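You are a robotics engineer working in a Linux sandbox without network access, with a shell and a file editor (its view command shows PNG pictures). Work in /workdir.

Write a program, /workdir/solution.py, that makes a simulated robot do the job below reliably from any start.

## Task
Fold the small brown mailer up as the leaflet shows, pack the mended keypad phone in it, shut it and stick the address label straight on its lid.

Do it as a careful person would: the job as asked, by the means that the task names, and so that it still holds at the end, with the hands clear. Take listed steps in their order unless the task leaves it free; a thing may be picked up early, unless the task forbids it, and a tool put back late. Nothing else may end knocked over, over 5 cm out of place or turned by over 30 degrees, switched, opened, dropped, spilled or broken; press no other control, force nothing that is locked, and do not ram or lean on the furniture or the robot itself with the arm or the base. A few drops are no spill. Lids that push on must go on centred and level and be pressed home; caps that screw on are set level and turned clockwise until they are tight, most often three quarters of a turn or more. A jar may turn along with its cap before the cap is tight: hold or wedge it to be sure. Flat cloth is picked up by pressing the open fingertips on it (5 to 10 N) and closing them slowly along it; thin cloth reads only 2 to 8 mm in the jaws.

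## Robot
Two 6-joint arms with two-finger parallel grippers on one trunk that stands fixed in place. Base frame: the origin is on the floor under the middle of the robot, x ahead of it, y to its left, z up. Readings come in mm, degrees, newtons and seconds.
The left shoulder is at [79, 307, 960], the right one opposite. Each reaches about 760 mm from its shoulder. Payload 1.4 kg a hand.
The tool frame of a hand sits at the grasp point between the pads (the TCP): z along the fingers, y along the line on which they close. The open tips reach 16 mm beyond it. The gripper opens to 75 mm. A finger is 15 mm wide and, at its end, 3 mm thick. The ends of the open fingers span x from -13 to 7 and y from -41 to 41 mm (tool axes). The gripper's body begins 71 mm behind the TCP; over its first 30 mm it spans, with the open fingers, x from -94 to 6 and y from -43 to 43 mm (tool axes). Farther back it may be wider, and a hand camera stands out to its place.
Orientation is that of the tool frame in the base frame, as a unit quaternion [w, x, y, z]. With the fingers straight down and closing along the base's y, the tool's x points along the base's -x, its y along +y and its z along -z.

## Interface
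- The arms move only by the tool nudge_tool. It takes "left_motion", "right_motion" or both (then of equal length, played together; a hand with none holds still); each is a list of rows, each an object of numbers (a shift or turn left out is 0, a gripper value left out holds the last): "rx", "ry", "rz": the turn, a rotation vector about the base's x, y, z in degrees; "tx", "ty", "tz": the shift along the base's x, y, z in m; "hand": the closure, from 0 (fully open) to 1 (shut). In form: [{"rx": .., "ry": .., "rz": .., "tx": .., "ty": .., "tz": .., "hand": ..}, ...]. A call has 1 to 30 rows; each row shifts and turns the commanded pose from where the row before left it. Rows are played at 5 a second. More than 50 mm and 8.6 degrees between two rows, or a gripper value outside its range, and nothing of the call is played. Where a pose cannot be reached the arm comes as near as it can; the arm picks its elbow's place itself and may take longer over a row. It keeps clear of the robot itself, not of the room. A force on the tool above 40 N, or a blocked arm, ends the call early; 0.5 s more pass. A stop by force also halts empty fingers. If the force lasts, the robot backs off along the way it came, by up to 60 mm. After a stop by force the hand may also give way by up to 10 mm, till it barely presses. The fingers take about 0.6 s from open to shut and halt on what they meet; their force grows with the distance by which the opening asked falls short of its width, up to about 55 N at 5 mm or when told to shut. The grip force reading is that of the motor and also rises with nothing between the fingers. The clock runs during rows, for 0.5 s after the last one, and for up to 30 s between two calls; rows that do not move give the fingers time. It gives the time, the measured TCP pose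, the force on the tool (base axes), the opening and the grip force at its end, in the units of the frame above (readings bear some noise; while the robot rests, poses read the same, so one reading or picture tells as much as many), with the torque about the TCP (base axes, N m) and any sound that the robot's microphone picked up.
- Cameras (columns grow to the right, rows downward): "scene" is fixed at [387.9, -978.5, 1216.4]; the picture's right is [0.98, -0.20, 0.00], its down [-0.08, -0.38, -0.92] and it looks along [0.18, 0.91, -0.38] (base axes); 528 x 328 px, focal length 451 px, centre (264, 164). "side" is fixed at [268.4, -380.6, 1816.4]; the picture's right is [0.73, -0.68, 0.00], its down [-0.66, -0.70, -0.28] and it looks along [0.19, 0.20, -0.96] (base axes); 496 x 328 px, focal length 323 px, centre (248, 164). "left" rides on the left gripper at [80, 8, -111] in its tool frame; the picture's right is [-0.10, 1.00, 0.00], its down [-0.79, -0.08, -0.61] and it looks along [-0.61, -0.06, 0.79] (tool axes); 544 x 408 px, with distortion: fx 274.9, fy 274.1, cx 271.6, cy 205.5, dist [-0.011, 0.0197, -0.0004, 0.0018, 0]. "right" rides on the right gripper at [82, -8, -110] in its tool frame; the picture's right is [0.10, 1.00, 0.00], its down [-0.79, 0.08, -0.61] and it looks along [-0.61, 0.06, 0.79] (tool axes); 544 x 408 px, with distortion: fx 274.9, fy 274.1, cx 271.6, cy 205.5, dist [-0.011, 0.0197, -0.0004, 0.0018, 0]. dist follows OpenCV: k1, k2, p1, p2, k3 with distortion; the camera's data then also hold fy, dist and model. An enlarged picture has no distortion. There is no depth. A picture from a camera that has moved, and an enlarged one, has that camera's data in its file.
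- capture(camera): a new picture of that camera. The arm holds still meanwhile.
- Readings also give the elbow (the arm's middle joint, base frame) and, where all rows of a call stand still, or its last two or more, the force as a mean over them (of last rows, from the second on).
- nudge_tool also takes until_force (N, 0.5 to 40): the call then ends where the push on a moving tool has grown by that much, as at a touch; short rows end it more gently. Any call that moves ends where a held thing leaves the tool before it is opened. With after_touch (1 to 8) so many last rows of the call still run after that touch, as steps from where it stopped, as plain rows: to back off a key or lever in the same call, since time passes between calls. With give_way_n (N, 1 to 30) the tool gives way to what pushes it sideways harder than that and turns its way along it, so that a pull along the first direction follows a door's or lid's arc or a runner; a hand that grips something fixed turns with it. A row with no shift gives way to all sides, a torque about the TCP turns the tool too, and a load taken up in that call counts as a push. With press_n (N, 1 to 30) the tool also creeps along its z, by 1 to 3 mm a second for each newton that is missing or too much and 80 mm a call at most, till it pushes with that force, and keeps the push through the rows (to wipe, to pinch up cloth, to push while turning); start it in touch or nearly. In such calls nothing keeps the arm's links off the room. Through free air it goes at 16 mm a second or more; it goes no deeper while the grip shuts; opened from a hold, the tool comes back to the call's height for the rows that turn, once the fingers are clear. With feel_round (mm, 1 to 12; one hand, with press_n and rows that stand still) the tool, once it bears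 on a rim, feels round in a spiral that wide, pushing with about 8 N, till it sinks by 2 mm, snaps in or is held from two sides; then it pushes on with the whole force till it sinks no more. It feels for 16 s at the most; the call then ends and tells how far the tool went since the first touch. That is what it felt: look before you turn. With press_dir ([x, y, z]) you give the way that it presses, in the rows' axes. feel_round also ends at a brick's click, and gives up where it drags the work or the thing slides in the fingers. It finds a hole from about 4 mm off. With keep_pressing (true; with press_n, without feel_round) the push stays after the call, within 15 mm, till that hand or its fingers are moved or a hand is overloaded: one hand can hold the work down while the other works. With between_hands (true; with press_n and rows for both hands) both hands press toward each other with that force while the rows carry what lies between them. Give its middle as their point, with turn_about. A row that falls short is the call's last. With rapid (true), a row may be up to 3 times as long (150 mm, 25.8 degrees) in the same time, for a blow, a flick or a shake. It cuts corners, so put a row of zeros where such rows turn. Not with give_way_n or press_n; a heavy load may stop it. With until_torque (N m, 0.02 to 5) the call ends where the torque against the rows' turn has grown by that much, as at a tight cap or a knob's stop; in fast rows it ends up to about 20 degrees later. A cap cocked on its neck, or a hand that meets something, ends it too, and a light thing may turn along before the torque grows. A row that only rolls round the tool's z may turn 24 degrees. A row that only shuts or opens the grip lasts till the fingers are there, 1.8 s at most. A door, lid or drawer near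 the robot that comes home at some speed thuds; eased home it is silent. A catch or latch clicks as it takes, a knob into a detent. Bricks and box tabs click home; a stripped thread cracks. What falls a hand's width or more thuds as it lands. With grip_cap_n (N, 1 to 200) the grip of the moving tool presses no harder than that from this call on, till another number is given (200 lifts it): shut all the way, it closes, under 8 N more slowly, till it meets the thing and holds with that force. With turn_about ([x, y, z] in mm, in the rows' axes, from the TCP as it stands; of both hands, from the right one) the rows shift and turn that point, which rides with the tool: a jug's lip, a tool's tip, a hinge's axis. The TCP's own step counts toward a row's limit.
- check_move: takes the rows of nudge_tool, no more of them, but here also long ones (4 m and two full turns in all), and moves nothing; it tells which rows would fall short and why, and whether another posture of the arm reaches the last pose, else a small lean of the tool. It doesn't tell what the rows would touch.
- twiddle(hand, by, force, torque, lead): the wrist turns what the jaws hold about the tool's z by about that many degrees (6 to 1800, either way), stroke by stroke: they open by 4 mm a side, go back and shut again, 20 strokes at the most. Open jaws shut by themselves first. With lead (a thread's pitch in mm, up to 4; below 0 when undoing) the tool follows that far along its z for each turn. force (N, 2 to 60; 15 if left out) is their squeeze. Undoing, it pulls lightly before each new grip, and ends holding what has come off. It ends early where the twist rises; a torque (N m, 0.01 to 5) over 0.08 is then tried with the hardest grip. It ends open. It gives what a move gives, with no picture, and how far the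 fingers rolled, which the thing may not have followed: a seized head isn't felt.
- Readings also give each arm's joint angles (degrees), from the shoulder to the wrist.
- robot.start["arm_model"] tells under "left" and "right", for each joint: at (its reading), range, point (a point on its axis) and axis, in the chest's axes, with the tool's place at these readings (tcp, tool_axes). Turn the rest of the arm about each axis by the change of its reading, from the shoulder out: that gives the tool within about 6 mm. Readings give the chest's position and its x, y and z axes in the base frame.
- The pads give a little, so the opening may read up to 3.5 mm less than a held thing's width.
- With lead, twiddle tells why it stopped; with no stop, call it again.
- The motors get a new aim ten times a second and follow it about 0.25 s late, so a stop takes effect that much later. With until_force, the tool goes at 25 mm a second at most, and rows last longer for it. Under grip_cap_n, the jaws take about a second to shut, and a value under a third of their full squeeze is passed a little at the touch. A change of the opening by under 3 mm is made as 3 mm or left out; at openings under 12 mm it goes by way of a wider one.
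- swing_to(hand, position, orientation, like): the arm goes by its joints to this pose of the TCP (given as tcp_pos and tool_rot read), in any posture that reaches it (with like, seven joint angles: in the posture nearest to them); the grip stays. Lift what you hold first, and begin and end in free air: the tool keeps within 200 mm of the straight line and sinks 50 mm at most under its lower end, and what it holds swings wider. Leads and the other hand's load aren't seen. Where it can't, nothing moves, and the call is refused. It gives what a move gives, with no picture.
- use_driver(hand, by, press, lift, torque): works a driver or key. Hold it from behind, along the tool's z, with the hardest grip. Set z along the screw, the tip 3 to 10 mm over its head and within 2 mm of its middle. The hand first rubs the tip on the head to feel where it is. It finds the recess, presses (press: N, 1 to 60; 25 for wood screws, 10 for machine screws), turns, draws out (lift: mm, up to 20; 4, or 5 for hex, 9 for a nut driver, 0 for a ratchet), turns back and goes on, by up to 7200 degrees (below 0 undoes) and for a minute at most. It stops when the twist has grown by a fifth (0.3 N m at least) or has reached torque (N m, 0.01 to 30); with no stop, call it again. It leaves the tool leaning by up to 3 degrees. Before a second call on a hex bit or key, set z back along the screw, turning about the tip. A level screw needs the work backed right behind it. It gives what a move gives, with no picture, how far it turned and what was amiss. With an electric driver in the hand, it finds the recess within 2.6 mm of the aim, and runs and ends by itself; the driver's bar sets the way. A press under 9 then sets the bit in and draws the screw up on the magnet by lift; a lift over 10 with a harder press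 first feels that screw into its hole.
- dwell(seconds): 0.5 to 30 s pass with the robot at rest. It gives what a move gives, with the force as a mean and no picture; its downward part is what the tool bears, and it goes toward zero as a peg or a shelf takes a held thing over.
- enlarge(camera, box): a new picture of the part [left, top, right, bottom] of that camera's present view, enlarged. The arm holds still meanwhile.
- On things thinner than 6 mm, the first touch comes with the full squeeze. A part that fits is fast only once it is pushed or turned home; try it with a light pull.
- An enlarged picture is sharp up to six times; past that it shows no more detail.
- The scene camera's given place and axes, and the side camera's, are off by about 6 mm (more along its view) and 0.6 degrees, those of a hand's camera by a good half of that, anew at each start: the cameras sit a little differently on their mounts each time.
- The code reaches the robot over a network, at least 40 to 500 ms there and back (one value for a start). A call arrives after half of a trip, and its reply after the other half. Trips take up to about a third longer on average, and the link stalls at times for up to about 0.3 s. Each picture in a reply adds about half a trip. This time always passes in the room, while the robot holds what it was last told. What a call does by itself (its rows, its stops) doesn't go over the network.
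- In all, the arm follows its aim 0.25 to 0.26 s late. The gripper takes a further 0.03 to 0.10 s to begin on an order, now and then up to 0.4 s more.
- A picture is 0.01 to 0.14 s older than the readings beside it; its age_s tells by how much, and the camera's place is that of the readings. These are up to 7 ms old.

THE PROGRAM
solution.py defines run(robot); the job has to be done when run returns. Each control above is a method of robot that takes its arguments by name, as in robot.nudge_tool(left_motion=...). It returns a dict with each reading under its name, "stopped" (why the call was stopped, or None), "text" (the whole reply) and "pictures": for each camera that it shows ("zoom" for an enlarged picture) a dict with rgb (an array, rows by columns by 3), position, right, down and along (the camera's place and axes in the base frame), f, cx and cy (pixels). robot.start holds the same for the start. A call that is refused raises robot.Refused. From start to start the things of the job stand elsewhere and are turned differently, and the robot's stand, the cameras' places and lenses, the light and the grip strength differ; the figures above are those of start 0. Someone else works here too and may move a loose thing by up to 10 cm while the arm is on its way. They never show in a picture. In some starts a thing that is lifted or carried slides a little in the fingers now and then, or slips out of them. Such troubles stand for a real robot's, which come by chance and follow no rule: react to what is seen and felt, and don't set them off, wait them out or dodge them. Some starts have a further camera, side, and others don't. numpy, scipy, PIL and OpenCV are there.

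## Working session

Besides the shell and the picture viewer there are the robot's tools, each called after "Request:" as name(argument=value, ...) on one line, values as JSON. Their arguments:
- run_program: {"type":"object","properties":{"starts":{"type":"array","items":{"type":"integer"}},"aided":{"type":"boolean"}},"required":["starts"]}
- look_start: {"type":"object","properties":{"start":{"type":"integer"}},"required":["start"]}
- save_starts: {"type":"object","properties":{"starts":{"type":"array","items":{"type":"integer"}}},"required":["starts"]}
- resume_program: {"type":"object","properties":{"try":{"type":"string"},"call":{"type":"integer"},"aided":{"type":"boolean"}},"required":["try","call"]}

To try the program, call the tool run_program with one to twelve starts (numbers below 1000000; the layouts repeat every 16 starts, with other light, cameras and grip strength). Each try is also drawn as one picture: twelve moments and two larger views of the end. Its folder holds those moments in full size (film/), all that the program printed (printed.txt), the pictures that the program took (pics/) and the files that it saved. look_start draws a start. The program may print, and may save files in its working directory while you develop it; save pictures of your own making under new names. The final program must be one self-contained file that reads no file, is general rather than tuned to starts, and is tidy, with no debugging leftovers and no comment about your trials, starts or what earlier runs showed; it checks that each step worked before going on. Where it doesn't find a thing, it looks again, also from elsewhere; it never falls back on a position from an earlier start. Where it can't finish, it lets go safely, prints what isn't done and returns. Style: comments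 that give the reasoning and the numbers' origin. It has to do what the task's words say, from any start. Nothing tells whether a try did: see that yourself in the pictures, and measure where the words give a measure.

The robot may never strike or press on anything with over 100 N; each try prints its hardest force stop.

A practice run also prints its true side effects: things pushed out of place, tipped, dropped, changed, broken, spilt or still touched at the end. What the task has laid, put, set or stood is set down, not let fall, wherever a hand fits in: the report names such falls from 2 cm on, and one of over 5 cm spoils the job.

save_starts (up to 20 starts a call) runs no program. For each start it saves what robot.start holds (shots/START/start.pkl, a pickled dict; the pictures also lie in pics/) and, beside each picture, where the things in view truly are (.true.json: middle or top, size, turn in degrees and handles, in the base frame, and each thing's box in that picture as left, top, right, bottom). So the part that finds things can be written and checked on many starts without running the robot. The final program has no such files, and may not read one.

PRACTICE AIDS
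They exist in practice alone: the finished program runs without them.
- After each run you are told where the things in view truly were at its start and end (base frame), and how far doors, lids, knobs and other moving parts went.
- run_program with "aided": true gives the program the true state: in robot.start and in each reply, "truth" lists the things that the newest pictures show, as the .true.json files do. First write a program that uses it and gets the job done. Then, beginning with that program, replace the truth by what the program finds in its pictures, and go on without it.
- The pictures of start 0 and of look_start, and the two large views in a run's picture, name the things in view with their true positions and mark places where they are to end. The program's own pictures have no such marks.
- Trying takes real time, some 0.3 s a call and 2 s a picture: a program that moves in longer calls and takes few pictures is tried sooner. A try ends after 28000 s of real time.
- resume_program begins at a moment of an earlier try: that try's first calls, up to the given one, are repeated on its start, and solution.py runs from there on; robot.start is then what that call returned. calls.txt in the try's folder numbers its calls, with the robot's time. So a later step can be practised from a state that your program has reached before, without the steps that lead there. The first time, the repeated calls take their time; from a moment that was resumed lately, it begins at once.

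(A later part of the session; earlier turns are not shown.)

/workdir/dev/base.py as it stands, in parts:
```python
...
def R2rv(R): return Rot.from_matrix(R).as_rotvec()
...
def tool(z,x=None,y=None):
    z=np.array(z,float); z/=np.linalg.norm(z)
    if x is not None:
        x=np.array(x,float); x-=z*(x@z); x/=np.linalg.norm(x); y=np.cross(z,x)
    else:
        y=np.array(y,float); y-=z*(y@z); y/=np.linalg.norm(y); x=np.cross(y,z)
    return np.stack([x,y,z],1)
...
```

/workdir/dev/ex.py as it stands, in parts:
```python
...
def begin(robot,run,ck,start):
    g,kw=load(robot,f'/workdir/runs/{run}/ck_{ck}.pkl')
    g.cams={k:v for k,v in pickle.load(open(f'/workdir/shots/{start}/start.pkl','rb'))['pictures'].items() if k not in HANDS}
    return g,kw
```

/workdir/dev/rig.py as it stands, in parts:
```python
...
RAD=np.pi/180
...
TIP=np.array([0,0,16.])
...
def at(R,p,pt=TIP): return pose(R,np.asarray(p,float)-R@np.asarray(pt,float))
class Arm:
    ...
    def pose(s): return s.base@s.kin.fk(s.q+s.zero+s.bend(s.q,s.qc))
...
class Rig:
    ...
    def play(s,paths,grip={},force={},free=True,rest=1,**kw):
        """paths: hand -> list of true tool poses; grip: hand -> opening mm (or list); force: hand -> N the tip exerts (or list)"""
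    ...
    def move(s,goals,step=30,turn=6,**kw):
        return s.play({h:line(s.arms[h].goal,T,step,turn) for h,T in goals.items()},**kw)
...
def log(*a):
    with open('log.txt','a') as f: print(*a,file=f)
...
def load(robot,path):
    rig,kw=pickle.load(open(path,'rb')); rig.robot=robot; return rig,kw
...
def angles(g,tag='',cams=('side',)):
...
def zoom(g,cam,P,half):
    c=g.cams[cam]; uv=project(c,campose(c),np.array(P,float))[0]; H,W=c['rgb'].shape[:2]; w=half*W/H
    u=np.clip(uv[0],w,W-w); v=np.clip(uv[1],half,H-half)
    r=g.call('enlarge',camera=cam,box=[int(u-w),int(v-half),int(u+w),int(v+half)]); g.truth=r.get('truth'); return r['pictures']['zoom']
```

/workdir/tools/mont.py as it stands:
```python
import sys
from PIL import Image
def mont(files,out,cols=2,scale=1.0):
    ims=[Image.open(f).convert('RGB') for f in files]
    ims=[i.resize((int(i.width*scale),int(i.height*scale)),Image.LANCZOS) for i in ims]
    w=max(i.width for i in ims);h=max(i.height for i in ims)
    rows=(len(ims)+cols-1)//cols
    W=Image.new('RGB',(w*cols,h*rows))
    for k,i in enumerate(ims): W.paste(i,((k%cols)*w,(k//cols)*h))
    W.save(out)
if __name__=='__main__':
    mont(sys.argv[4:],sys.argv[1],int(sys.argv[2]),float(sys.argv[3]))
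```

```bash
cd /workdir; cat dev/rig.py; cat dev/ex.py; cat solution.py; cat tools/last.sh
```

```text
from blank import *
TABLE=740.; CARD=3.
RAD=np.pi/180
SAG=np.array([0,.045,-.07,.72,.85,0])*RAD
SLACK=np.array([-.165,-.07,-.04,-.02,-.06,-.03])*RAD
BAND=np.array([.2,1.0,.95,.75,.7,.6])*RAD
KP=np.array([80,80,80,10,10,10.])
TIP=np.array([0,0,16.])
def interp(A,B,n):
    d=diff(B,A); return [pose(rv2R(d[3:]*k/n)@A[:3,:3],A[:3,3]+d[:3]*k/n) for k in range(1,n+1)]
def line(A,B,step=30,turn=6):
    d=diff(B,A); return interp(A,B,int(max(1,np.ceil(np.linalg.norm(d[:3])/step),np.ceil(np.linalg.norm(d[3:])/RAD/turn))))
def at(R,p,pt=TIP): return pose(R,np.asarray(p,float)-R@np.asarray(pt,float))
class Arm:
    def __init__(s,name,st):
        s.name=name; s.kin=Kin(st['arm_model'][name]); s.side=1 if name=='left' else -1
        s.q=s.kin.ik(read_pose(st,name),read_q(st,name),clip=False)[0]
        s.qc=s.q.copy(); s.Tc=read_pose(st,name)
        s.X=inv(s.Tc)@campose(st['pictures'][name])
        s.x=np.zeros(18); s.x[16]=-0.9; s.setcal(s.x)
        s.bias=np.zeros(6); s.band=BAND.copy(); s.P=np.tile(np.diag([.4,.2])**2*RAD**2,(6,1,1)); s.extra=np.zeros(6)
        s.dir=np.zeros(6); s.goal=s.pose(); s.qg=s.q.copy(); s.width=st[name+'_width']; s.grip=0.
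    def setcal(s,x):
        s.x=x; O=pose(None,s.kin.pt[0]); s.base=O@pose(rv2R(x[15:18]*RAD),x[12:15])@inv(O); s.zero=x[:6]*RAD; s.mount=s.X@pose(rv2R(x[9:12]*RAD),x[6:9])
    def gravity(s,q):
        T,pts,axs,_=s.kin.chain(q)
        c=np.array([(pts[1]+pts[2])/2,(pts[2]+pts[3])/2,pts[4],pts[5],app(T,[-45,0,-110])]); m=np.array([1.47,.98,.47,.40,.55])
        d=((c[None]-pts[:,None])*(m*(np.arange(1,6)>=np.arange(6)[:,None]))[...,None]).sum(1)/1000
        return -9.81*(axs[:,0]*d[:,1]-axs[:,1]*d[:,0])
    def bend(s,q,qc): return SAG*s.gravity(q)+SLACK*np.clip((qc-q)/BAND,-1,1)
    def pose(s): return s.base@s.kin.fk(s.q+s.zero+s.bend(s.q,s.qc))
    def tip(s): return app(s.pose(),TIP)
    def solve(s,T,seed):
        o=s.zero+SAG*s.gravity(seed); q,e=s.kin.ik(inv(s.base)@T,seed+o); return q-s.zero-SAG*s.gravity(q),e
    def bandat(s,q):
        d=s.band.copy(); d[1]+=0.13*RAD*(abs(s.gravity(q)[1])-7); return d
    def plan(s,path,forces):
        qs=s.q.copy(); sg=s.dir.copy(); q=s.qg; out=[]; s.moved=np.zeros(6); s.worst=0
        for T,F in zip(path,forces):
            q,e=s.solve(T,q); s.worst=max(s.worst,e); dq=q-SLACK*np.sign(q-qs)*0-qs; mv=np.abs(dq)>0.12*RAD
            s.moved=np.where(mv&(np.sign(dq)!=sg),0,s.moved)+np.abs(dq)*mv
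            sg=np.where(mv,np.sign(dq),sg); qs=np.where(mv,q,qs)
            J=s.kin.jac(q)[1]
            out.append(q+s.bias+s.extra+sg*(s.bandat(q)*0.9-SLACK)+(J[:3].T@F)/1000/KP)
        s.dir=sg; s.qg=q; s.goal=path[-1]
        return out
    def read(s,r):
        s.q0=s.q; s.q=s.kin.ik(read_pose(r,s.name),read_q(r,s.name),clip=False)[0]; s.width=r[s.name+'_width']; s.force=np.array(r[s.name+'_ft_force'])
    def learn(s):
        d=s.bandat(s.q)
        for i in range(6):
            s.P[i]+=np.diag([.12,.03])**2*RAD**2
            if s.moved[i]>0.8*RAD:
                H=np.array([1,s.dir[i]]); k=s.P[i]@H/(H@s.P[i]@H+(.2*RAD)**2); e=s.qc[i]-s.q[i]-s.bias[i]-s.dir[i]*d[i]
                e=np.clip(e,-RAD,RAD); s.bias[i]+=k[0]*e; s.band[i]+=k[1]*e; s.P[i]-=np.outer(k,H@s.P[i])
class Rig:
    def __init__(s,robot):
        s.robot=robot; st=robot.start; s.arms={h:Arm(h,st) for h in HANDS}; s.calls=0; s.last=st; s.cams={k:v for k,v in st["pictures"].items() if k not in HANDS}; s.left=s.arms['left']; s.right=s.arms['right']
    def __getstate__(s): return {k:v for k,v in s.__dict__.items() if k not in('robot',)}
    def call(s,name,**kw):
        r=getattr(s.robot,name)(**kw); s.calls+=1
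        if 'left_tcp_pos' in r:
            s.last=r
            for a in s.arms.values(): a.read(r)
        return r
    def capture(s,cam):
        r=s.call('capture',camera=cam); s.truth=r.get('truth'); return r['pictures'][cam]
    def play(s,paths,grip={},force={},free=True,rest=1,**kw):
        """paths: hand -> list of true tool poses; grip: hand -> opening mm (or list); force: hand -> N the tip exerts (or list)"""
        n=max(len(p) for p in paths.values()); cmd={}; gr={}
        for h,p in paths.items():
            a=s.arms[h]; p=list(p)+[p[-1]]*(n-len(p)); F=np.array(force.get(h,[0,0,0]),float); F=np.tile(F,(n,1)) if F.ndim==1 else np.vstack([F]+[F[-1:]]*(n-len(F)))
            qs=a.plan(p,F); cmd[h]=[a.Tc]+[a.kin.fk(q) for q in qs]; a.qc=qs[-1]
            if a.worst>2: log('  !! %s short by %.0f'%(h,a.worst))
            g=grip.get(h); g=[a.grip]*n if g is None else [1-g/75]*n if np.isscalar(g) else [1-v/75 for v in list(g)+[g[-1]]*(n-len(g))]
            gr[h]=np.clip(g,0,1); a.grip=gr[h][-1]; a.Tc=cmd[h][-1]
        rows={h:[] for h in paths}
        for k in range(n):
            ds={h:diff(cmd[h][k+1],cmd[h][k]) for h in paths}
            m=int(max(max(np.ceil(np.linalg.norm(d[:3])/49),np.ceil(np.linalg.norm(d[3:])/RAD/8.5),1) for d in ds.values()))
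            for h,d in ds.items():
                rows[h]+=[dict(zip(('tx','ty','tz','rx','ry','rz','hand'),map(float,np.r_[d[:3]/m/1000,d[3:]/RAD/m,gr[h][k]])))]*m
        for h in paths: rows[h]+=[{'hand':float(gr[h][-1])}]*rest
        N=len(rows[h])
        for k in range(0,N,30):
            r=s.call('nudge_tool',**{h+'_motion':rows[h][k:k+30] for h in paths},**kw)
            if r['stopped']: log('  !! stopped',r['stopped']); break
        if free and not r['stopped']:
            for h in paths: s.arms[h].learn()
        return r
    def move(s,goals,step=30,turn=6,**kw):
        return s.play({h:line(s.arms[h].goal,T,step,turn) for h,T in goals.items()},**kw)
    def err(s,h,pt=TIP):
        a=s.arms[h]; return app(a.pose(),pt)-app(a.goal,pt)
    def settle(s,hands,tol=1.2,n=4,mask=(1,1,1),force={},**kw):
        for _ in range(n):
            todo=[h for h in hands if np.linalg.norm(s.err(h)*mask)>tol]
            if not todo: return True
            for h in todo:
                a=s.arms[h]; e=a.qg-SLACK*a.dir-a.q
                a.extra+=np.where(e*a.dir>0,e,0)
            s.play({h:[s.arms[h].goal] for h in todo},free=False,force=force,**kw)
        return False
    def views(s,h,M,n=7,seed=0):
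        a=s.arms[h]; rng=np.random.default_rng(seed); c=app(M,[0,30,0]); out=[]; cand=[]
        while len(cand)<60:
            az=rng.uniform(-30,110)*-a.side; R=rot([0,0,1],az)@rot([0,1,0],-rng.uniform(-15,45))@rot([1,0,0],rng.uniform(-30,30))@DOWN
            al=R@np.array([-0.45,0,0.89]); p=c+[*rng.uniform(-40,40,2),0]-al*rng.uniform(200,290)/-al[2]-R@np.array([80,0,-111.])
            if p[2]<860 or p[0]<200 or p[0]>520 or p[1]*a.side>330: continue
            T=pose(R,p); q,e=a.solve(T,a.q)
            if e>1 or np.min(np.minimum(q-a.kin.lim[:,0],a.kin.lim[:,1]-q))<0.15: continue
            cand.append((T,q))
        Q=np.array([q for _,q in cand]); Q=(Q-Q.mean(0))/Q.std(0); pick=[int(np.argmax((Q**2).sum(1)))]
        while len(pick)<n: pick.append(int(np.argmax(np.min([((Q-Q[k])**2).sum(1) for k in pick],0))))
        pick.sort(key=lambda k:cand[k][1][5])
        return [cand[k][0] for k in pick]
    def calibrate(s,M):
        obs=[]
        for h,a in s.arms.items():
            for T in s.views(h,M):
                s.move({h:T},step=40,turn=7,grip={h:0},rest=2); c=s.capture(h)
                Tc,med,n=fit_cam(c,inv(M)@a.pose()@a.mount)
                if med<0.3 and n>100: obs.append((a,a.q+a.bend(a.q,a.qc),Tc,fit_cam.info))
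                else: log('  bad view',h,med,n)
            s.home([h])
        M=s.solve_cal(M,obs); return M
    def solve_cal(s,M0,obs):
        sig=np.r_[2,2,1,np.tile(np.r_[[2]*6,3,3,3,.3,.3,.3,10,10,5,1,1,1],2)]; x0=np.zeros(39); x0[3+16]=x0[21+16]=-0.9; x=x0.copy()
        for it in range(4):
            M=M0@pose(rot([0,0,1],x[2]),[x[0],x[1],0]); A=[];b=[];R=[]
            for k,a in enumerate(s.arms.values()): a.setcal(x[3+18*k:21+18*k].copy())
            for a,q,Tc,info in obs:
                T,J=a.kin.jac(q+a.zero); T=a.base@T; C=T@a.mount
                def local(J,p0): return np.vstack([C[:3,:3].T@(J[:3]+np.cross(J[3:].T,C[:3,3]-p0).T),C[:3,:3].T@J[3:]*200])
                Jq=local(J,T[:3,3])*RAD; B=np.zeros((6,39)); k=3+18*HANDS.index(a.name); unit=np.diag([1,1,1,RAD,RAD,RAD])
                B[:,k:k+18]=np.hstack([Jq,np.diag([1,1,1]+[200*RAD]*3),local(unit,a.kin.pt[0])])
                JM=np.zeros((6,3));JM[:3,:2]=M[:3,:2];JM[5,2]=RAD; B[:,:3]=-local(JM,M[:3,3])
                D=inv(C)@M@Tc; e=np.r_[D[:3,3],R2rv(D[:3,:3])*200]
                Lw=np.linalg.inv(np.linalg.cholesky(np.linalg.inv(info)*.36+Jq@Jq.T*.05**2+np.eye(6)*.01))
                A.append(Lw@B);b.append(Lw@e);R.append(pd(diff(M@Tc@inv(a.mount),T)))
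            x=x+np.linalg.lstsq(np.vstack(A+[np.diag(1/sig)]),np.concatenate(b+[(x0-x)/sig]),rcond=None)[0]
        for a in s.arms.values(): a.goal=a.pose(); a.qg=a.q.copy(); log('cal',a.name,a.x)
        log('cal rms',np.round(np.sqrt((np.array(R)**2).mean(0)),2).tolist(),len(obs))
        return M
    def home(s,hands=HANDS):
        s.move({h:pose(s.arms[h].goal[:3,:3],np.r_[s.arms[h].goal[:2,3],max(s.arms[h].goal[2,3],920)]) for h in hands},step=40,rest=0)
        s.move({h:pose(DOWN,[280,s.arms[h].side*400,980]) for h in hands},step=45,turn=7)
LOG=[]
def log(*a):
    with open('log.txt','a') as f: print(*a,file=f)
def save(rig,name,**kw):
    pickle.dump((rig,kw),open(f'ck_{name}.pkl','wb')); log('== checkpoint',name,'call',rig.calls,'t',rig.last['t'])
def load(robot,path):
    rig,kw=pickle.load(open(path,'rb')); rig.robot=robot; return rig,kw
def true_mailer(truth):
    m=[t for t in truth if t['name']=='small brown mailer'][0]
    return pose(rot([0,0,1],m['yaw']),m['centre'][:2]+[TABLE+CARD])
def fit_fixed(c,M):
    """fixed camera's pose in the world from the flat blank"""
    return M@fit_cam(c,inv(M)@campose(c))[0]
SHORT={'right ':'R','left ':'L','front ':'f','back ':'b','inner wall':'in','outer wall':'out','wall top':'top','lid wing':'wing','tuck flap':'tuck'}
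def angles(g,tag='',cams=('side',)):
    A={};m=None
    for c in cams:
        g.capture(c)
        for t in g.truth or []:
            if 'now' in t:
                n=t['name'][19:]
                for k,v in SHORT.items(): n=n.replace(k,v)
                A[n]=int(t['now'])
            if t['name']=='small brown mailer': m=t
    log('   [%s #%d]'%(tag,g.calls),m and (m['centre'],m['yaw'],m['tilt']),' '.join('%s=%d'%kv for kv in sorted(A.items()) if abs(kv[1])>0),'| seen',len(A))
    return A
def zoom(g,cam,P,half):
    c=g.cams[cam]; uv=project(c,campose(c),np.array(P,float))[0]; H,W=c['rgb'].shape[:2]; w=half*W/H
    u=np.clip(uv[0],w,W-w); v=np.clip(uv[1],half,H-half)
    r=g.call('enlarge',camera=cam,box=[int(u-w),int(v-half),int(u+w),int(v+half)]); g.truth=r.get('truth'); return r['pictures']['zoom']
from rig import *
def begin(robot,run,ck,start):
    g,kw=load(robot,f'/workdir/runs/{run}/ck_{ck}.pkl')
    g.cams={k:v for k,v in pickle.load(open(f'/workdir/shots/{start}/start.pkl','rb'))['pictures'].items() if k not in HANDS}
    return g,kw
import sys; sys.path.insert(0,'/workdir/dev')
from ex import *
def run(robot):
    g,kw=begin(robot,'006_start10','cal',10); M=kw['M']; Rm=M[:3,:3]
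    def P(R,p,pt=TIP): return M@at(R,p,pt)
    def tip(h,pt=TIP): return app(inv(M)@g.arms[h].pose(),pt)
    a=g.right;h='right'
    def RR(t):
        R=tool([0,np.sin(t*RAD),-np.cos(t*RAD)],y=[0,1,0])
        return R if R[0,0]>0 else R@np.diag([-1,-1,1])
    sg=np.sign(RR(0)[1,1])
    def inner(w): return np.array([0,sg*w/2,16])
    def show(tag):
        w=a.width; log(tag,'inner',tip(h,inner(w)),'outer',tip(h,inner(-w)),'w',w,a.force,g.last['right_grip_force'],R2rv((inv(M)@a.pose())[:3,:3]@RR(0).T)/RAD)
        zoom(g,'scene',app(M,[40,-80,20]),35); angles(g)
    g.move({h:P(RR(3),[40,-38,50],inner(75))},grip={h:75})
    g.move({h:P(RR(3),[40,-38,4],inner(75))},step=12)
    g.move({h:P(RR(3),[40,-38,-1],inner(75))},step=4,free=False,force={h:[0,0,-6]}); show('down')
    g.play({h:[a.goal]*5},grip={h:[71,67,63,59,55]},free=False,force={h:[0,0,-6]}); show('closed')
    for t,w in ((-3,52),(-9,49),(-15,46),(-21,43),(-21,35),(-15,25)):
        g.move({h:P(RR(t),[40,-38-(75-w)/2*0.6,-1],inner(w))},turn=2,grip={h:w},free=False,force={h:[0,0,-6]}); show('tilt %d'%t)
    g.play({h:[a.goal]*3},grip={h:70},free=False); show('open')
#!/bin/bash
# usage: last.sh [pattern] [cols] [scale]
cd /workdir; D=$(ls -d runs/* | tail -1); echo $D; cat $D/log.txt; tail -5 $D/printed.txt
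[ -n "$1" ] && python3 tools/mont.py view/a.png ${2:-3} ${3:-1} $(ls $D/pics/*$1.png | grep -v '/000_')
exit 0
```

View /workdir/start0/pics/000_scene.png

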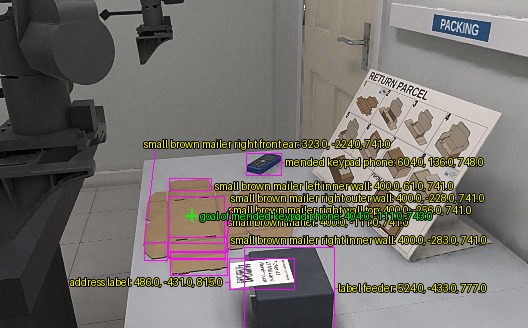

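```bash
cd /workdir; ls view shots/10 shots/10/* runs/008_start10 runs/008_start10/pics; cat runs/008_start10/log.txt; python3 -c "
import json
d=json.load(open('shots/10/pics/000_side.true.json'))
for t in (d if isinstance(d,list) else d.get('things',d)): print(t)
"
```

```text
shots/10/start.pkl

runs/008_start10:
calls.txt
film
film.png
log.txt
pics
printed.txt
solution.py

runs/008_start10/pics:
048_zoom.json
048_zoom.png
049_side.json
049_side.png
052_zoom.json
052_zoom.png
053_side.json
053_side.png
055_zoom.json
055_zoom.png
056_side.json
056_side.png
058_zoom.json
058_zoom.png
059_side.json
059_side.png
062_zoom.json
062_zoom.png
063_side.json
063_side.png
065_zoom.json
065_zoom.png
066_side.json
066_side.png
068_zoom.json
068_zoom.png
069_side.json
069_side.png
071_zoom.json
071_zoom.png
072_side.json
072_side.png
075_zoom.json
075_zoom.png
076_side.json
076_side.png

shots/10:
pics
start.pkl

shots/10/pics:
000_left.json
000_left.png
000_left.true.json
000_right.json
000_right.png
000_right.true.json
000_scene.json
000_scene.png
000_scene.true.json
000_side.json
000_side.png
000_side.true.json

view:
a.png
all_scene.png
all_side.png
b.png
blank_rect.npy
pnp.pkl
down inner [ 40.6 -38.7   1.3] outer [  40.6 -113.5   -2.5] w 74.9 [ 0.8  1.5 12. ] 0.1 [ 2.8 -0.1 -0.1]
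   [ #39] ([401.0, 29.0, 741.0], -82.0, 0)  | seen 12
closed inner [ 41.1 -50.7   0. ] outer [  40.9 -105.5   -2.6] w 54.9 [-1.2  0.3 11.1] 1.4 [ 2.7 -0.3 -0.2]
   [ #42] ([397.0, 28.0, 742.0], -82.0, 0)  | seen 12
tilt -3 inner [ 40.3 -51.6   0.1] outer [  40.2 -104.3    3.6] w 52.8 [-5.8 -4.5  8.4] 4.2 [-3.8 -1.4 -0.1]
   [ #45] ([397.0, 28.0, 741.0], -82.0, 0) fwall=7 | seen 12
tilt -9 inner [ 40.  -53.7   0.3] outer [  39.9 -101.5    8.5] w 48.5 [-5.6 -4.2  7.8] 0.0 [-9.7 -0.7  0. ]
   [ #48] ([399.0, 28.0, 742.0], -82.0, 0)  | seen 12
tilt -15 inner [ 39.6 -54.1   0.3] outer [ 39.7 -97.7  12.7] w 45.3 [-6.6 -4.7  7.7] 0.1 [-15.8  -0.9   0.3]
   [ #51] ([399.0, 29.0, 742.0], -82.0, 0)  | seen 12
tilt -21 inner [ 39.4 -54.1   0.8] outer [ 39.5 -93.1  16.4] w 42.0 [-7.7 -5.9  7. ] 0.2 [-21.7  -0.9   0.3]
   [ #54] ([398.0, 29.0, 742.0], -82.0, 0)  | seen 12
tilt -21 inner [ 38.6 -55.7   0.4] outer [ 38.9 -87.9  13.1] w 34.6 [-5.1 -4.1  8.1] 0.0 [-21.5  -0.5   0.5]
   [ #57] ([397.0, 29.0, 742.0], -82.0, 0)  | seen 12
tilt -15 inner [ 38.3 -56.8   1.1] outer [ 38.3 -80.1   7.7] w 24.3 [4.8 4.1 4.5] 0.0 [-15.8   0.    0.1]
   [ #60] ([396.0, 29.0, 742.0], -82.0, 0)  | seen 12
open inner [ 38.6 -42.2   1.5] outer [  38.2 -109.2   21.1] w 69.8 [3.7 6.6 2.5] 0.0 [-16.3  -0.5  -0.3]
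   [ #63] ([407.0, 30.0, 742.0], -81.0, 0)  | seen 12
{'name': 'small brown mailer', 'centre': [401.0, 29.0, 741.0], 'size': [186.0, 108.0, 3.0], 'yaw': -82.0, 'tilt': 0, 'foot_top_z': [740.0, 743.0], 'box': [218, 145, 293, 210]}
{'name': 'mended keypad phone', 'centre': [525.0, 246.0, 748.0], 'size': [112.0, 48.0, 17.0], 'yaw': -43.0, 'tilt': 0, 'foot_top_z': [740.0, 757.0], 'box': [154, 148, 183, 189]}
{'name': 'small brown mailer inside', 'top': [405.0, 29.0, 743.0], 'size': [142.0, 81.0], 'yaw': -82.0}
{'name': 'address label', 'centre': [524.0, -251.0, 815.0], 'size': [60.0, 90.0, 0.0], 'yaw': -97.0, 'tilt': 0, 'foot_top_z': [814.0, 816.0], 'box': [311, 77, 341, 110]}
{'name': 'small brown mailer left inner wall', 'centre': [376.0, 199.0, 741.0], 'handles': [[374.0, 214.0, 741.0]], 'moves': 'turns', 'axis': [0.99, 0.14, 0.0], 'pivot': [380.0, 175.0, 741.0], 'now': 0.0, 'shut_open': [90.0, 0.0], 'box': [189, 190, 221, 227]}
{'name': 'small brown mailer left wall top', 'centre': [380.0, 172.0, 741.0], 'moves': 'turns', 'axis': [0.99, 0.14, 0.0], 'pivot': [381.0, 168.0, 741.0], 'now': 0.0, 'shut_open': [90.0, 0.0], 'box': [202, 188, 223, 219]}
{'name': 'label feeder', 'centre': [562.0, -256.0, 777.0], 'size': [120.0, 118.0, 75.0], 'yaw': -97.0, 'tilt': 0, 'foot_top_z': [740.0, 815.0], 'box': [293, 60, 346, 113]}
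{'name': 'small brown mailer left front ear', 'centre': [309.0, 130.0, 741.0], 'handles': [[310.0, 149.0, 741.0]], 'moves': 'turns', 'axis': [0.99, 0.14, 0.0], 'pivot': [310.0, 106.0, 741.0], 'now': -0.0, 'shut_open': [90.0, 0.0], 'box': [225, 210, 247, 228]}
{'name': 'small brown mailer left outer wall', 'centre': [384.0, 145.0, 741.0], 'moves': 'turns', 'axis': [0.99, 0.14, 0.0], 'pivot': [387.0, 121.0, 741.0], 'now': 0.0, 'shut_open': [90.0, 0.0], 'box': [203, 179, 238, 220]}
{'name': 'small brown mailer right inner wall', 'centre': [425.0, -141.0, 741.0], 'handles': [[427.0, -157.0, 741.0]], 'moves': 'turns', 'axis': [-0.99, -0.14, 0.0], 'pivot': [421.0, -118.0, 741.0], 'now': 0.0, 'shut_open': [90.0, 0.0], 'box': [288, 130, 320, 165]}
{'name': 'small brown mailer right front ear', 'centre': [341.0, -94.0, 741.0], 'handles': [[347.0, -112.0, 741.0]], 'moves': 'turns', 'axis': [-0.99, -0.14, 0.0], 'pivot': [335.0, -72.0, 741.0], 'now': -0.0, 'shut_open': [90.0, 0.0], 'box': [292, 168, 311, 189]}
{'name': 'small brown mailer right wall top', 'centre': [421.0, -115.0, 741.0], 'moves': 'turns', 'axis': [-0.99, -0.14, 0.0], 'pivot': [421.0, -111.0, 741.0], 'now': 0.0, 'shut_open': [90.0, 0.0], 'box': [286, 137, 307, 166]}
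{'name': 'small brown mailer left back ear', 'centre': [461.0, 151.0, 741.0], 'handles': [[454.0, 169.0, 741.0]], 'moves': 'turns', 'axis': [0.99, 0.14, 0.0], 'pivot': [466.0, 129.0, 741.0], 'now': 0.0, 'shut_open': [90.0, 0.0], 'box': [199, 165, 218, 185]}
```

```bash
cd /workdir; ls pics runs/002_start5/pics runs/003_start5/pics runs/004_start0/pics | head -120; cat runs/008_start10/calls.txt | tail -12
```

```text
pics:

runs/002_start5/pics:
000_left.json
000_left.png
000_right.json
000_right.png
000_scene.json
000_scene.png
000_side.json
000_side.png
001_zoom.json
001_zoom.png

runs/003_start5/pics:
000_left.json
000_left.png
000_right.json
000_right.png
000_scene.json
000_scene.png
000_side.json
000_side.png
001_zoom.json
001_zoom.png
002_zoom.json
002_zoom.png
003_zoom.json
003_zoom.png
004_zoom.json
004_zoom.png
005_zoom.json
005_zoom.png
006_zoom.json
006_zoom.png
007_zoom.json
007_zoom.png
008_zoom.json
008_zoom.png
009_zoom.json
009_zoom.png
010_zoom.json
010_zoom.png
011_zoom.json
011_zoom.png
012_zoom.json
012_zoom.png
013_zoom.json
013_zoom.png

runs/004_start0/pics:
000_left.json
000_left.png
000_right.json
000_right.png
000_scene.json
000_scene.png
000_side.json
000_side.png
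027_right.json
027_right.png
030_right.json
030_right.png
032_right.json
032_right.png
033_scene.json
033_scene.png
036_zoom.json
036_zoom.png
039_zoom.json
039_zoom.png
043_zoom.json
043_zoom.png
046_zoom.json
046_zoom.png
050_zoom.json
050_zoom.png
053_zoom.json
053_zoom.png
52 66.6 s nudge_tool
53 66.7 s enlarge
54 66.9 s capture
55 67.9 s nudge_tool
56 68.0 s enlarge
57 68.2 s capture
58 69.7 s nudge_tool
59 69.8 s enlarge
60 70.0 s capture
61 71.4 s nudge_tool
62 71.6 s enlarge
63 71.7 s capture
```

View /workdir/runs/008_start10/pics/055_zoom.png

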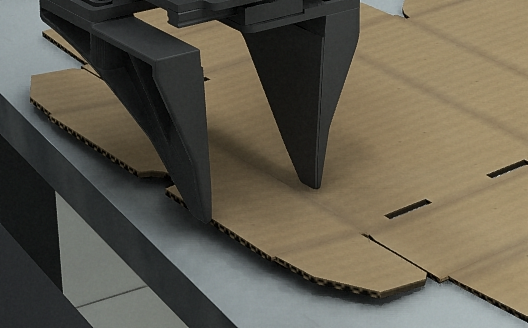

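```bash
cd /workdir; python3 tools/mont.py view/a.png 3 1 $(ls runs/003_start5/pics/*zoom.png | head -12); python3 -c "
from PIL import Image; print(Image.open('view/a.png').size)"
```

```text
(1584, 1312)
```

View /workdir/view/a.png

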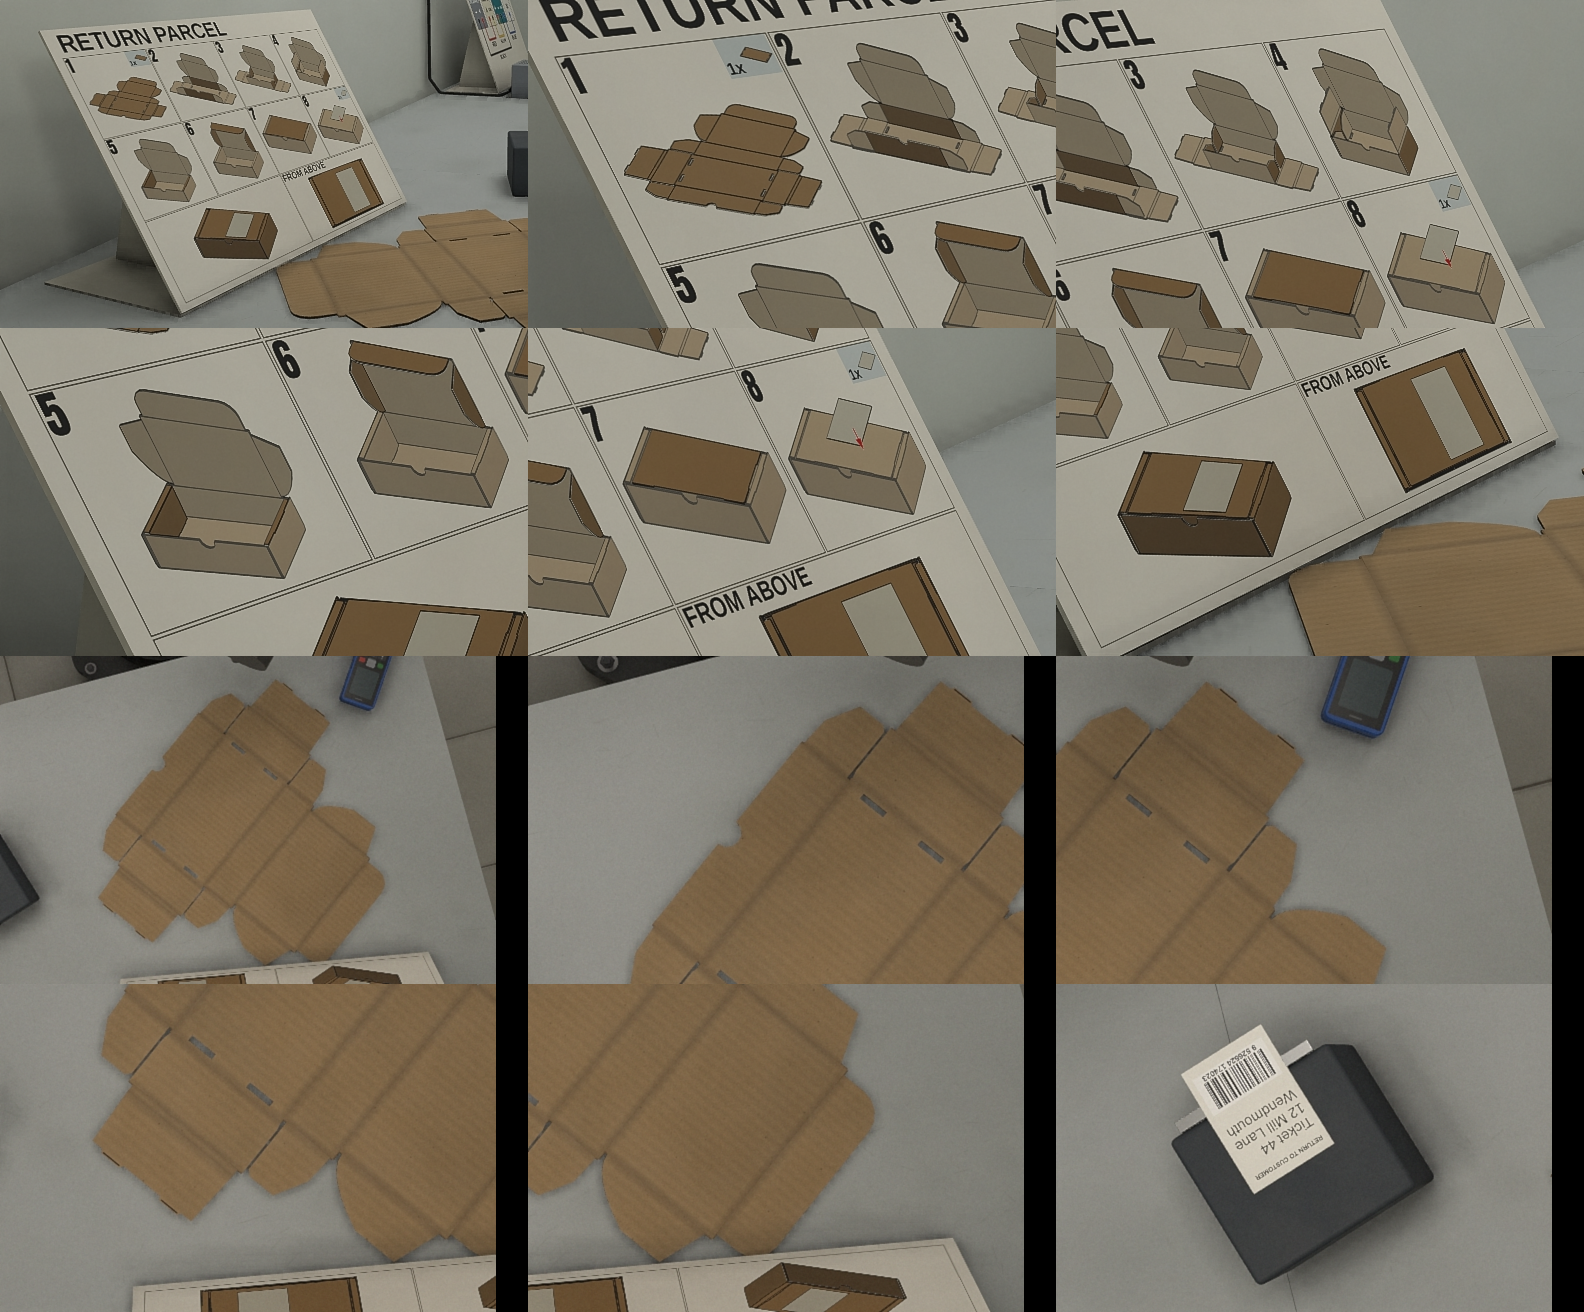

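```bash
cd /workdir; cat > solution.py <<'E'
import sys; sys.path.insert(0,'/workdir/dev')
from ex import *
def run(robot):
    g,kw=begin(robot,'006_start10','cal',10); M=kw['M']; Rm=M[:3,:3]
    def P(R,p,pt=TIP): return M@at(R,p,pt)
    def tip(h,pt=TIP): return app(inv(M)@g.arms[h].pose(),pt)
    a=g.right;h='right'
    def RR(t):
        R=tool([0,np.sin(t*RAD),-np.cos(t*RAD)],y=[0,1,0])
        return R if R[0,0]>0 else R@np.diag([-1,-1,1])
    sg=np.sign(RR(0)[1,1])
    def inner(w): return np.array([0,sg*w/2,16])
    def show(tag):
        w=a.width; log(tag,'inner',tip(h,inner(w)),'outer',tip(h,inner(-w)),'w',w,a.force,g.last['right_grip_force'],R2rv((inv(M)@a.pose())[:3,:3]@RR(0).T)/RAD)
        zoom(g,'scene',app(M,[40,-80,20]),35); angles(g)
    g.move({h:P(RR(3),[40,-32,50],inner(75))},grip={h:75})
    g.move({h:P(RR(3),[40,-32,4],inner(75))},step=12)
    g.move({h:P(RR(3),[40,-32,-1],inner(75))},step=4,free=False,force={h:[0,0,-6]}); show('down')
    g.play({h:[a.goal]*5},grip={h:0},free=False,force={h:[0,0,-6]},grip_cap_n=7); show('closed')
    w=a.width; p=tip(h,inner(w)); p[2]=-1
    g.move({h:P(RR(-15),p,inner(w))},turn=3,free=False,force={h:[0,0,-6]}); show('tilt 15')
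    g.move({h:P(RR(-35),p,inner(w-3))},turn=4,free=False,force={h:[0,0,-6]}); show('tilt 35')
    g.play({h:[a.goal]*3},grip={h:70},free=False); show('open')
E
```

```text
(no output)
```

Request:
resume_program(try="006_start10", call=34, aided=true)

```text
start 10: the program ran to its end; ended at 68 s after 17 calls; force stops 0; side effects: post box is still touched; picture: runs/009_start10/film.png
truly, at the start (base frame, mm): small brown mailer middle [401.0, 29.0, 741.0], turned -82.0 degrees; mended keypad phone middle [525.0, 246.0, 748.0], turned -43.0 degrees; small brown mailer inside top [405.0, 29.0, 743.0], turned -82.0 degrees; address label middle [524.0, -251.0, 815.0], turned -97.0 degrees; small brown mailer left inner wall middle [376.0, 199.0, 741.0], turned to 0.0 degrees (shut 90.0, open 0.0); small brown mailer left wall top middle [380.0, 172.0, 741.0], turned to 0.0 degrees (shut 90.0, open 0.0); label feeder middle [562.0, -256.0, 777.0], turned -97.0 degrees; small brown mailer left front ear middle [309.0, 130.0, 741.0], turned to -0.0 degrees (shut 90.0, open 0.0); small brown mailer left outer wall middle [384.0, 145.0, 741.0], turned to 0.0 degrees (shut 90.0, open 0.0); small brown mailer right inner wall middle [425.0, -141.0, 741.0], turned to 0.0 degrees (shut 90.0, open 0.0); small brown mailer right front ear middle [341.0, -94.0, 741.0], turned to -0.0 degrees (shut 90.0, open 0.0); small brown mailer right wall top middle [421.0, -115.0, 741.0], turned to 0.0 degrees (shut 90.0, open 0.0); small brown mailer left back ear middle [461.0, 151.0, 741.0], turned to 0.0 degrees (shut 90.0, open 0.0)
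truly, at the end (base frame, mm): small brown mailer middle [445.0, 72.0, 741.0], turned -83.0 degrees; mended keypad phone middle [525.0, 246.0, 748.0], turned -43.0 degrees; small brown mailer inside top [449.0, 73.0, 743.0], turned -83.0 degrees; address label middle [524.0, -251.0, 815.0], turned -97.0 degrees; small brown mailer front wall middle [367.0, 63.0, 742.0], turned to 0.1 degrees (shut 90.0, open 0.0); small brown mailer right front ear middle [383.0, -50.0, 742.0], turned to 0.1 degrees (shut 90.0, open 0.0); small brown mailer right outer wall middle [459.0, -44.0, 742.0], turned to 0.0 degrees (shut 90.0, open 0.0); small brown mailer right wall top middle [463.0, -71.0, 742.0], turned to -0.0 degrees (shut 90.0, open 0.0); small brown mailer back wall middle [522.0, 82.0, 742.0], turned to 0.0 degrees (shut 90.0, open 0.0); small brown mailer left front ear middle [354.0, 175.0, 742.0], turned to 0.1 degrees (shut 90.0, open 0.0); small brown mailer right inner wall middle [466.0, -98.0, 742.0], turned to 0.0 degrees (shut 90.0, open 0.0); small brown mailer right back ear middle [535.0, -30.0, 742.0], turned to 0.0 degrees (shut 90.0, open 0.0); small brown mailer left outer wall middle [430.0, 189.0, 742.0], turned to 0.2 degrees (shut 90.0, open 0.0); small brown mailer left wall top middle [426.0, 216.0, 742.0], turned to -0.0 degrees (shut 90.0, open 0.0); small brown mailer left back ear middle [506.0, 194.0, 742.0], turned to 0.0 degrees (shut 90.0, open 0.0); small brown mailer left inner wall middle [423.0, 243.0, 742.0], turned to -0.0 degrees (shut 90.0, open 0.0)
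truly, parts that move: small brown mailer left inner wall turns from 90 (shut) to 0 (open) degrees: 0 at the start, 0 to 0 on the way, -0 at the end; small brown mailer left wall top turns from 90 (shut) to 0 (open) degrees: 0 at the start, 0 to 0 on the way, -0 at the end; small brown mailer left front ear turns from 90 (shut) to 0 (open) degrees: -0 at the start, -0 to 0.1 on the way, 0.1 at the end; small brown mailer left outer wall turns from 90 (shut) to 0 (open) degrees: 0 at the start, 0 to 0.2 on the way, 0.2 at the end; small brown mailer right inner wall turns from 90 (shut) to 0 (open) degrees: 0 at the start, 0 to 0 on the way, 0 at the end; small brown mailer right front ear turns from 90 (shut) to 0 (open) degrees: -0 at the start, -0 to 0.1 on the way, 0.1 at the end; small brown mailer right wall top turns from 90 (shut) to 0 (open) degrees: 0 at the start, 0 to 0 on the way, -0 at the end; small brown mailer left back ear turns from 90 (shut) to 0 (open) degrees: 0 at the start, 0 to 0 on the way, 0 at the end
```

```bash
cd /workdir; tools/last.sh zoom 3 1
```

```text
runs/009_start10
down inner [ 39.3 -31.3   1.5] outer [  39.4 -106.    -2.6] w 74.9 [ 1.2  1.4 11.7] 0.1 [3.1 0.1 0. ]
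   [ #39] ([401.0, 29.0, 741.0], -82.0, 0)  | seen 12
closed inner [ 39.8 -45.   -0.1] outer [  39.4 -102.    -2.7] w 57.0 [-3.3 -1.   9.6] 7.1 [ 2.6 -0.3 -0.3]
   [ #42] ([400.0, 28.0, 741.0], -82.0, 0)  | seen 12
tilt 15 inner [ 37.9 -51.    0.9] outer [ 38.3 -82.8   8.6] w 32.8 [-2.4 -3.3  6. ] 0.1 [-13.6  -0.1   0.6]
   [ #45] ([395.0, 29.0, 741.0], -82.0, 0)  | seen 12
  !! right short by 132
tilt 35 inner [  7.4 -20.5   0.2] outer [  7.4 -20.5   0.2] w 0.0 [-5.9 -5.6 13. ] 8.9 [-21.2   7.9   1.3]
   [ #48] ([417.0, 56.0, 741.0], -83.0, 0)  | seen 12
  !! right short by 132
open inner [-7.8 12.5  1.5] outer [ -4.1 -52.1  25.5] w 69.0 [-5.9 -3.3  9.8] 0.0 [-20.7  11.    1.1]
   [ #51] ([444.0, 72.0, 741.0], -83.0, 0)  | seen 12
```

View /workdir/view/a.png

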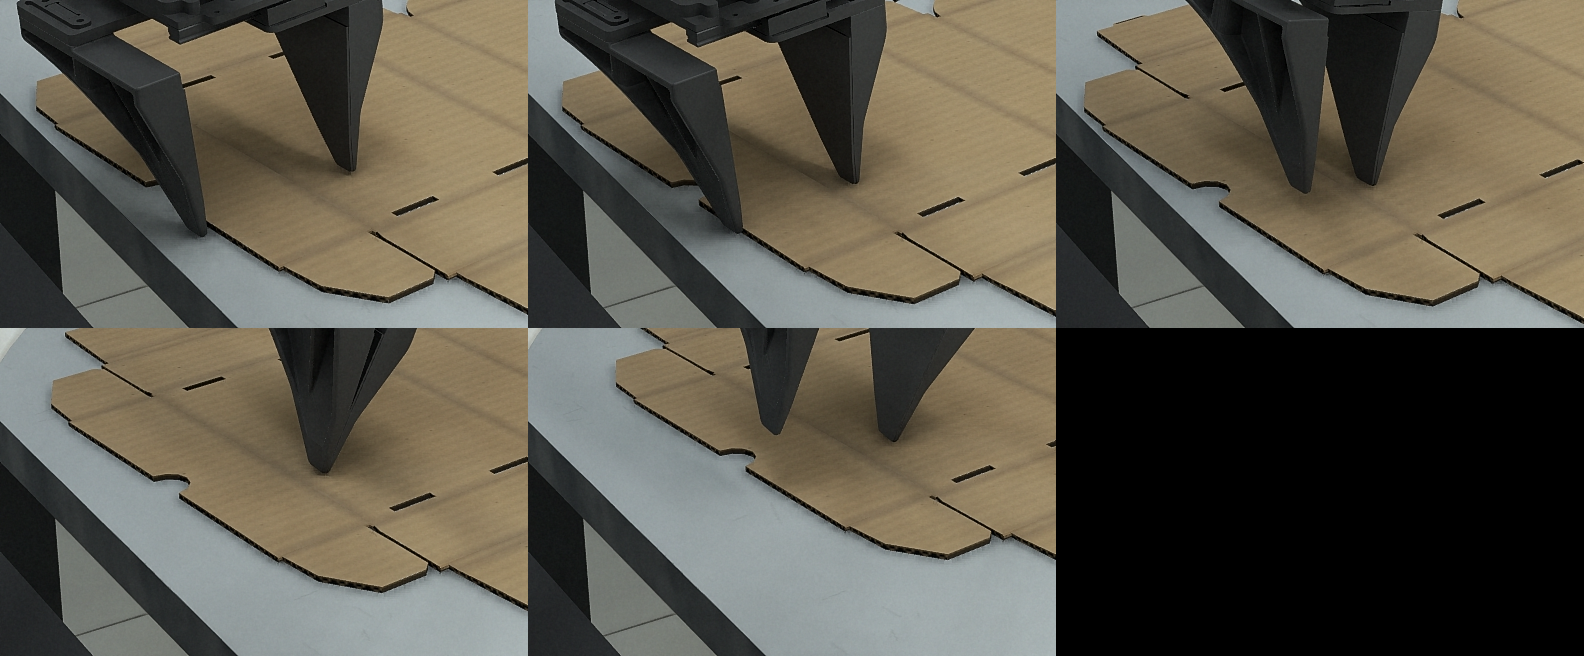

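```bash
cd /workdir; cat runs/007_start10/solution.py; cat runs/007_start10/log.txt; ls runs/007_start10/film
```

```text
import sys; sys.path.insert(0,'/workdir/dev')
from rig import *
def run(robot):
    g,kw=load(robot,'/workdir/runs/006_start10/ck_cal.pkl'); M=kw['M']
    g.cams={k:v for k,v in pickle.load(open('/workdir/shots/10/start.pkl','rb'))['pictures'].items() if k not in HANDS}
    Rm=M[:3,:3]
    def P(R,p,pt=TIP): return M@at(R,p,pt)
    def tip(h,pt=TIP): return app(inv(M)@g.arms[h].pose(),pt)
    RL=tool([0.45,0.1,-1],x=[-0.3,-1,0])
    g.move({'left':P(RL,[-50,10,60])},grip={'left':0})
    g.move({'left':P(RL,[-50,10,2])},step=15)
    g.play({'left':[g.left.goal]*2},force={'left':[0,0,-8]},free=False); log('hold',tip('left'),g.left.force)
    RR=tool([-0.15,0.45,-1],y=[0,1,0])
    if RR[0,0]<0: RR=RR@np.diag([-1,-1,1])
    sg=-np.sign(RR[1,1]); F=np.array([0,sg*37.5,16])
    g.move({'right':P(RR,[50,-115,60],F)},grip={'right':75})
    g.move({'right':P(RR,[50,-112,4],F)},step=12)
    g.move({'right':P(RR,[50,-112,-4],F)},step=4,free=False,force={'right':[0,0,-1]}); log('down',tip('right',F),g.right.force)
    g.move({'right':P(RR,[50,-102,-4],F)},step=4,free=False,force={'right':Rm@[0,3,-1]}); log('edge',tip('right',F),g.right.force)
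    zoom(g,'scene',app(M,[50,-90,20]),35); angles(g)
    for th in (5,10,15,20,30,45,60):
        p=[50,-54-48*np.cos(th*RAD),-3+48*np.sin(th*RAD)]
        g.move({'right':P(RR,p,F)},step=4,free=False,force={'right':Rm@[0,3 if th<25 else 1,0.5]}); log(th,np.array(p),tip('right',F),g.right.force)
        zoom(g,'scene',app(M,[50,-90,20]),35); angles(g)
    g.move({'right':P(RR,[50,-125,40],F)},step=10,free=False); angles(g)
hold [-51.8   8.5   1.3] [-2.4  1.8 10. ]
down [  49.5 -114.2   -0.7] [-1.5 -0.2  9.4]
edge [  48.3 -105.6   -0.4] [-6.  -3.8  5.4]
   [ #43] ([401.0, 28.0, 741.0], -82.0, 0)  | seen 12
5 [  50.  -101.8    1.2] [ 43.4 -86.7  10. ] [-0.3  0.6 -2.9]
   [ #46] ([403.0, 28.0, 741.0], -81.0, 0)  | seen 12
10 [  50.  -101.3    5.3] [ 40.9 -86.5  12. ] [-0.3 -0.4 -3.3]
   [ #49] ([403.0, 28.0, 741.0], -81.0, 0)  | seen 12
15 [  50.  -100.4    9.4] [ 37.8 -83.2  16.9] [ 0.5  0.  -2.9]
   [ #52] ([403.0, 28.0, 741.0], -81.0, 0)  | seen 12
20 [ 50.  -99.1  13.4] [ 39.6 -80.8  22.2] [-0.2 -0.7 -3.4]
   [ #55] ([403.0, 28.0, 741.0], -81.0, 0)  | seen 12
30 [ 50.  -95.6  21. ] [ 44.4 -88.1  22.9] [-1.3  0.7 -3. ]
   [ #58] ([403.0, 28.0, 741.0], -81.0, 0)  | seen 12
45 [ 50.  -87.9  30.9] [ 44.  -81.4  33.4] [-1.8 -0.2 -3.2]
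   [ #61] ([403.0, 28.0, 741.0], -81.0, 0)  | seen 12
60 [ 50.  -78.   38.6] [ 43.9 -70.6  41.9] [-1.5 -0.8 -3. ]
   [ #64] ([403.0, 28.0, 741.0], -81.0, 0)  | seen 12
   [ #66] ([403.0, 28.0, 741.0], -81.0, 0)  | seen 12
00_0s.png
01_6s.png
02_12s.png
03_26s.png
04_32s.png
05_38s.png
06_46s.png
07_54s.png
08_61s.png
09_72s.png
10_78s.png
11_80s.png
```

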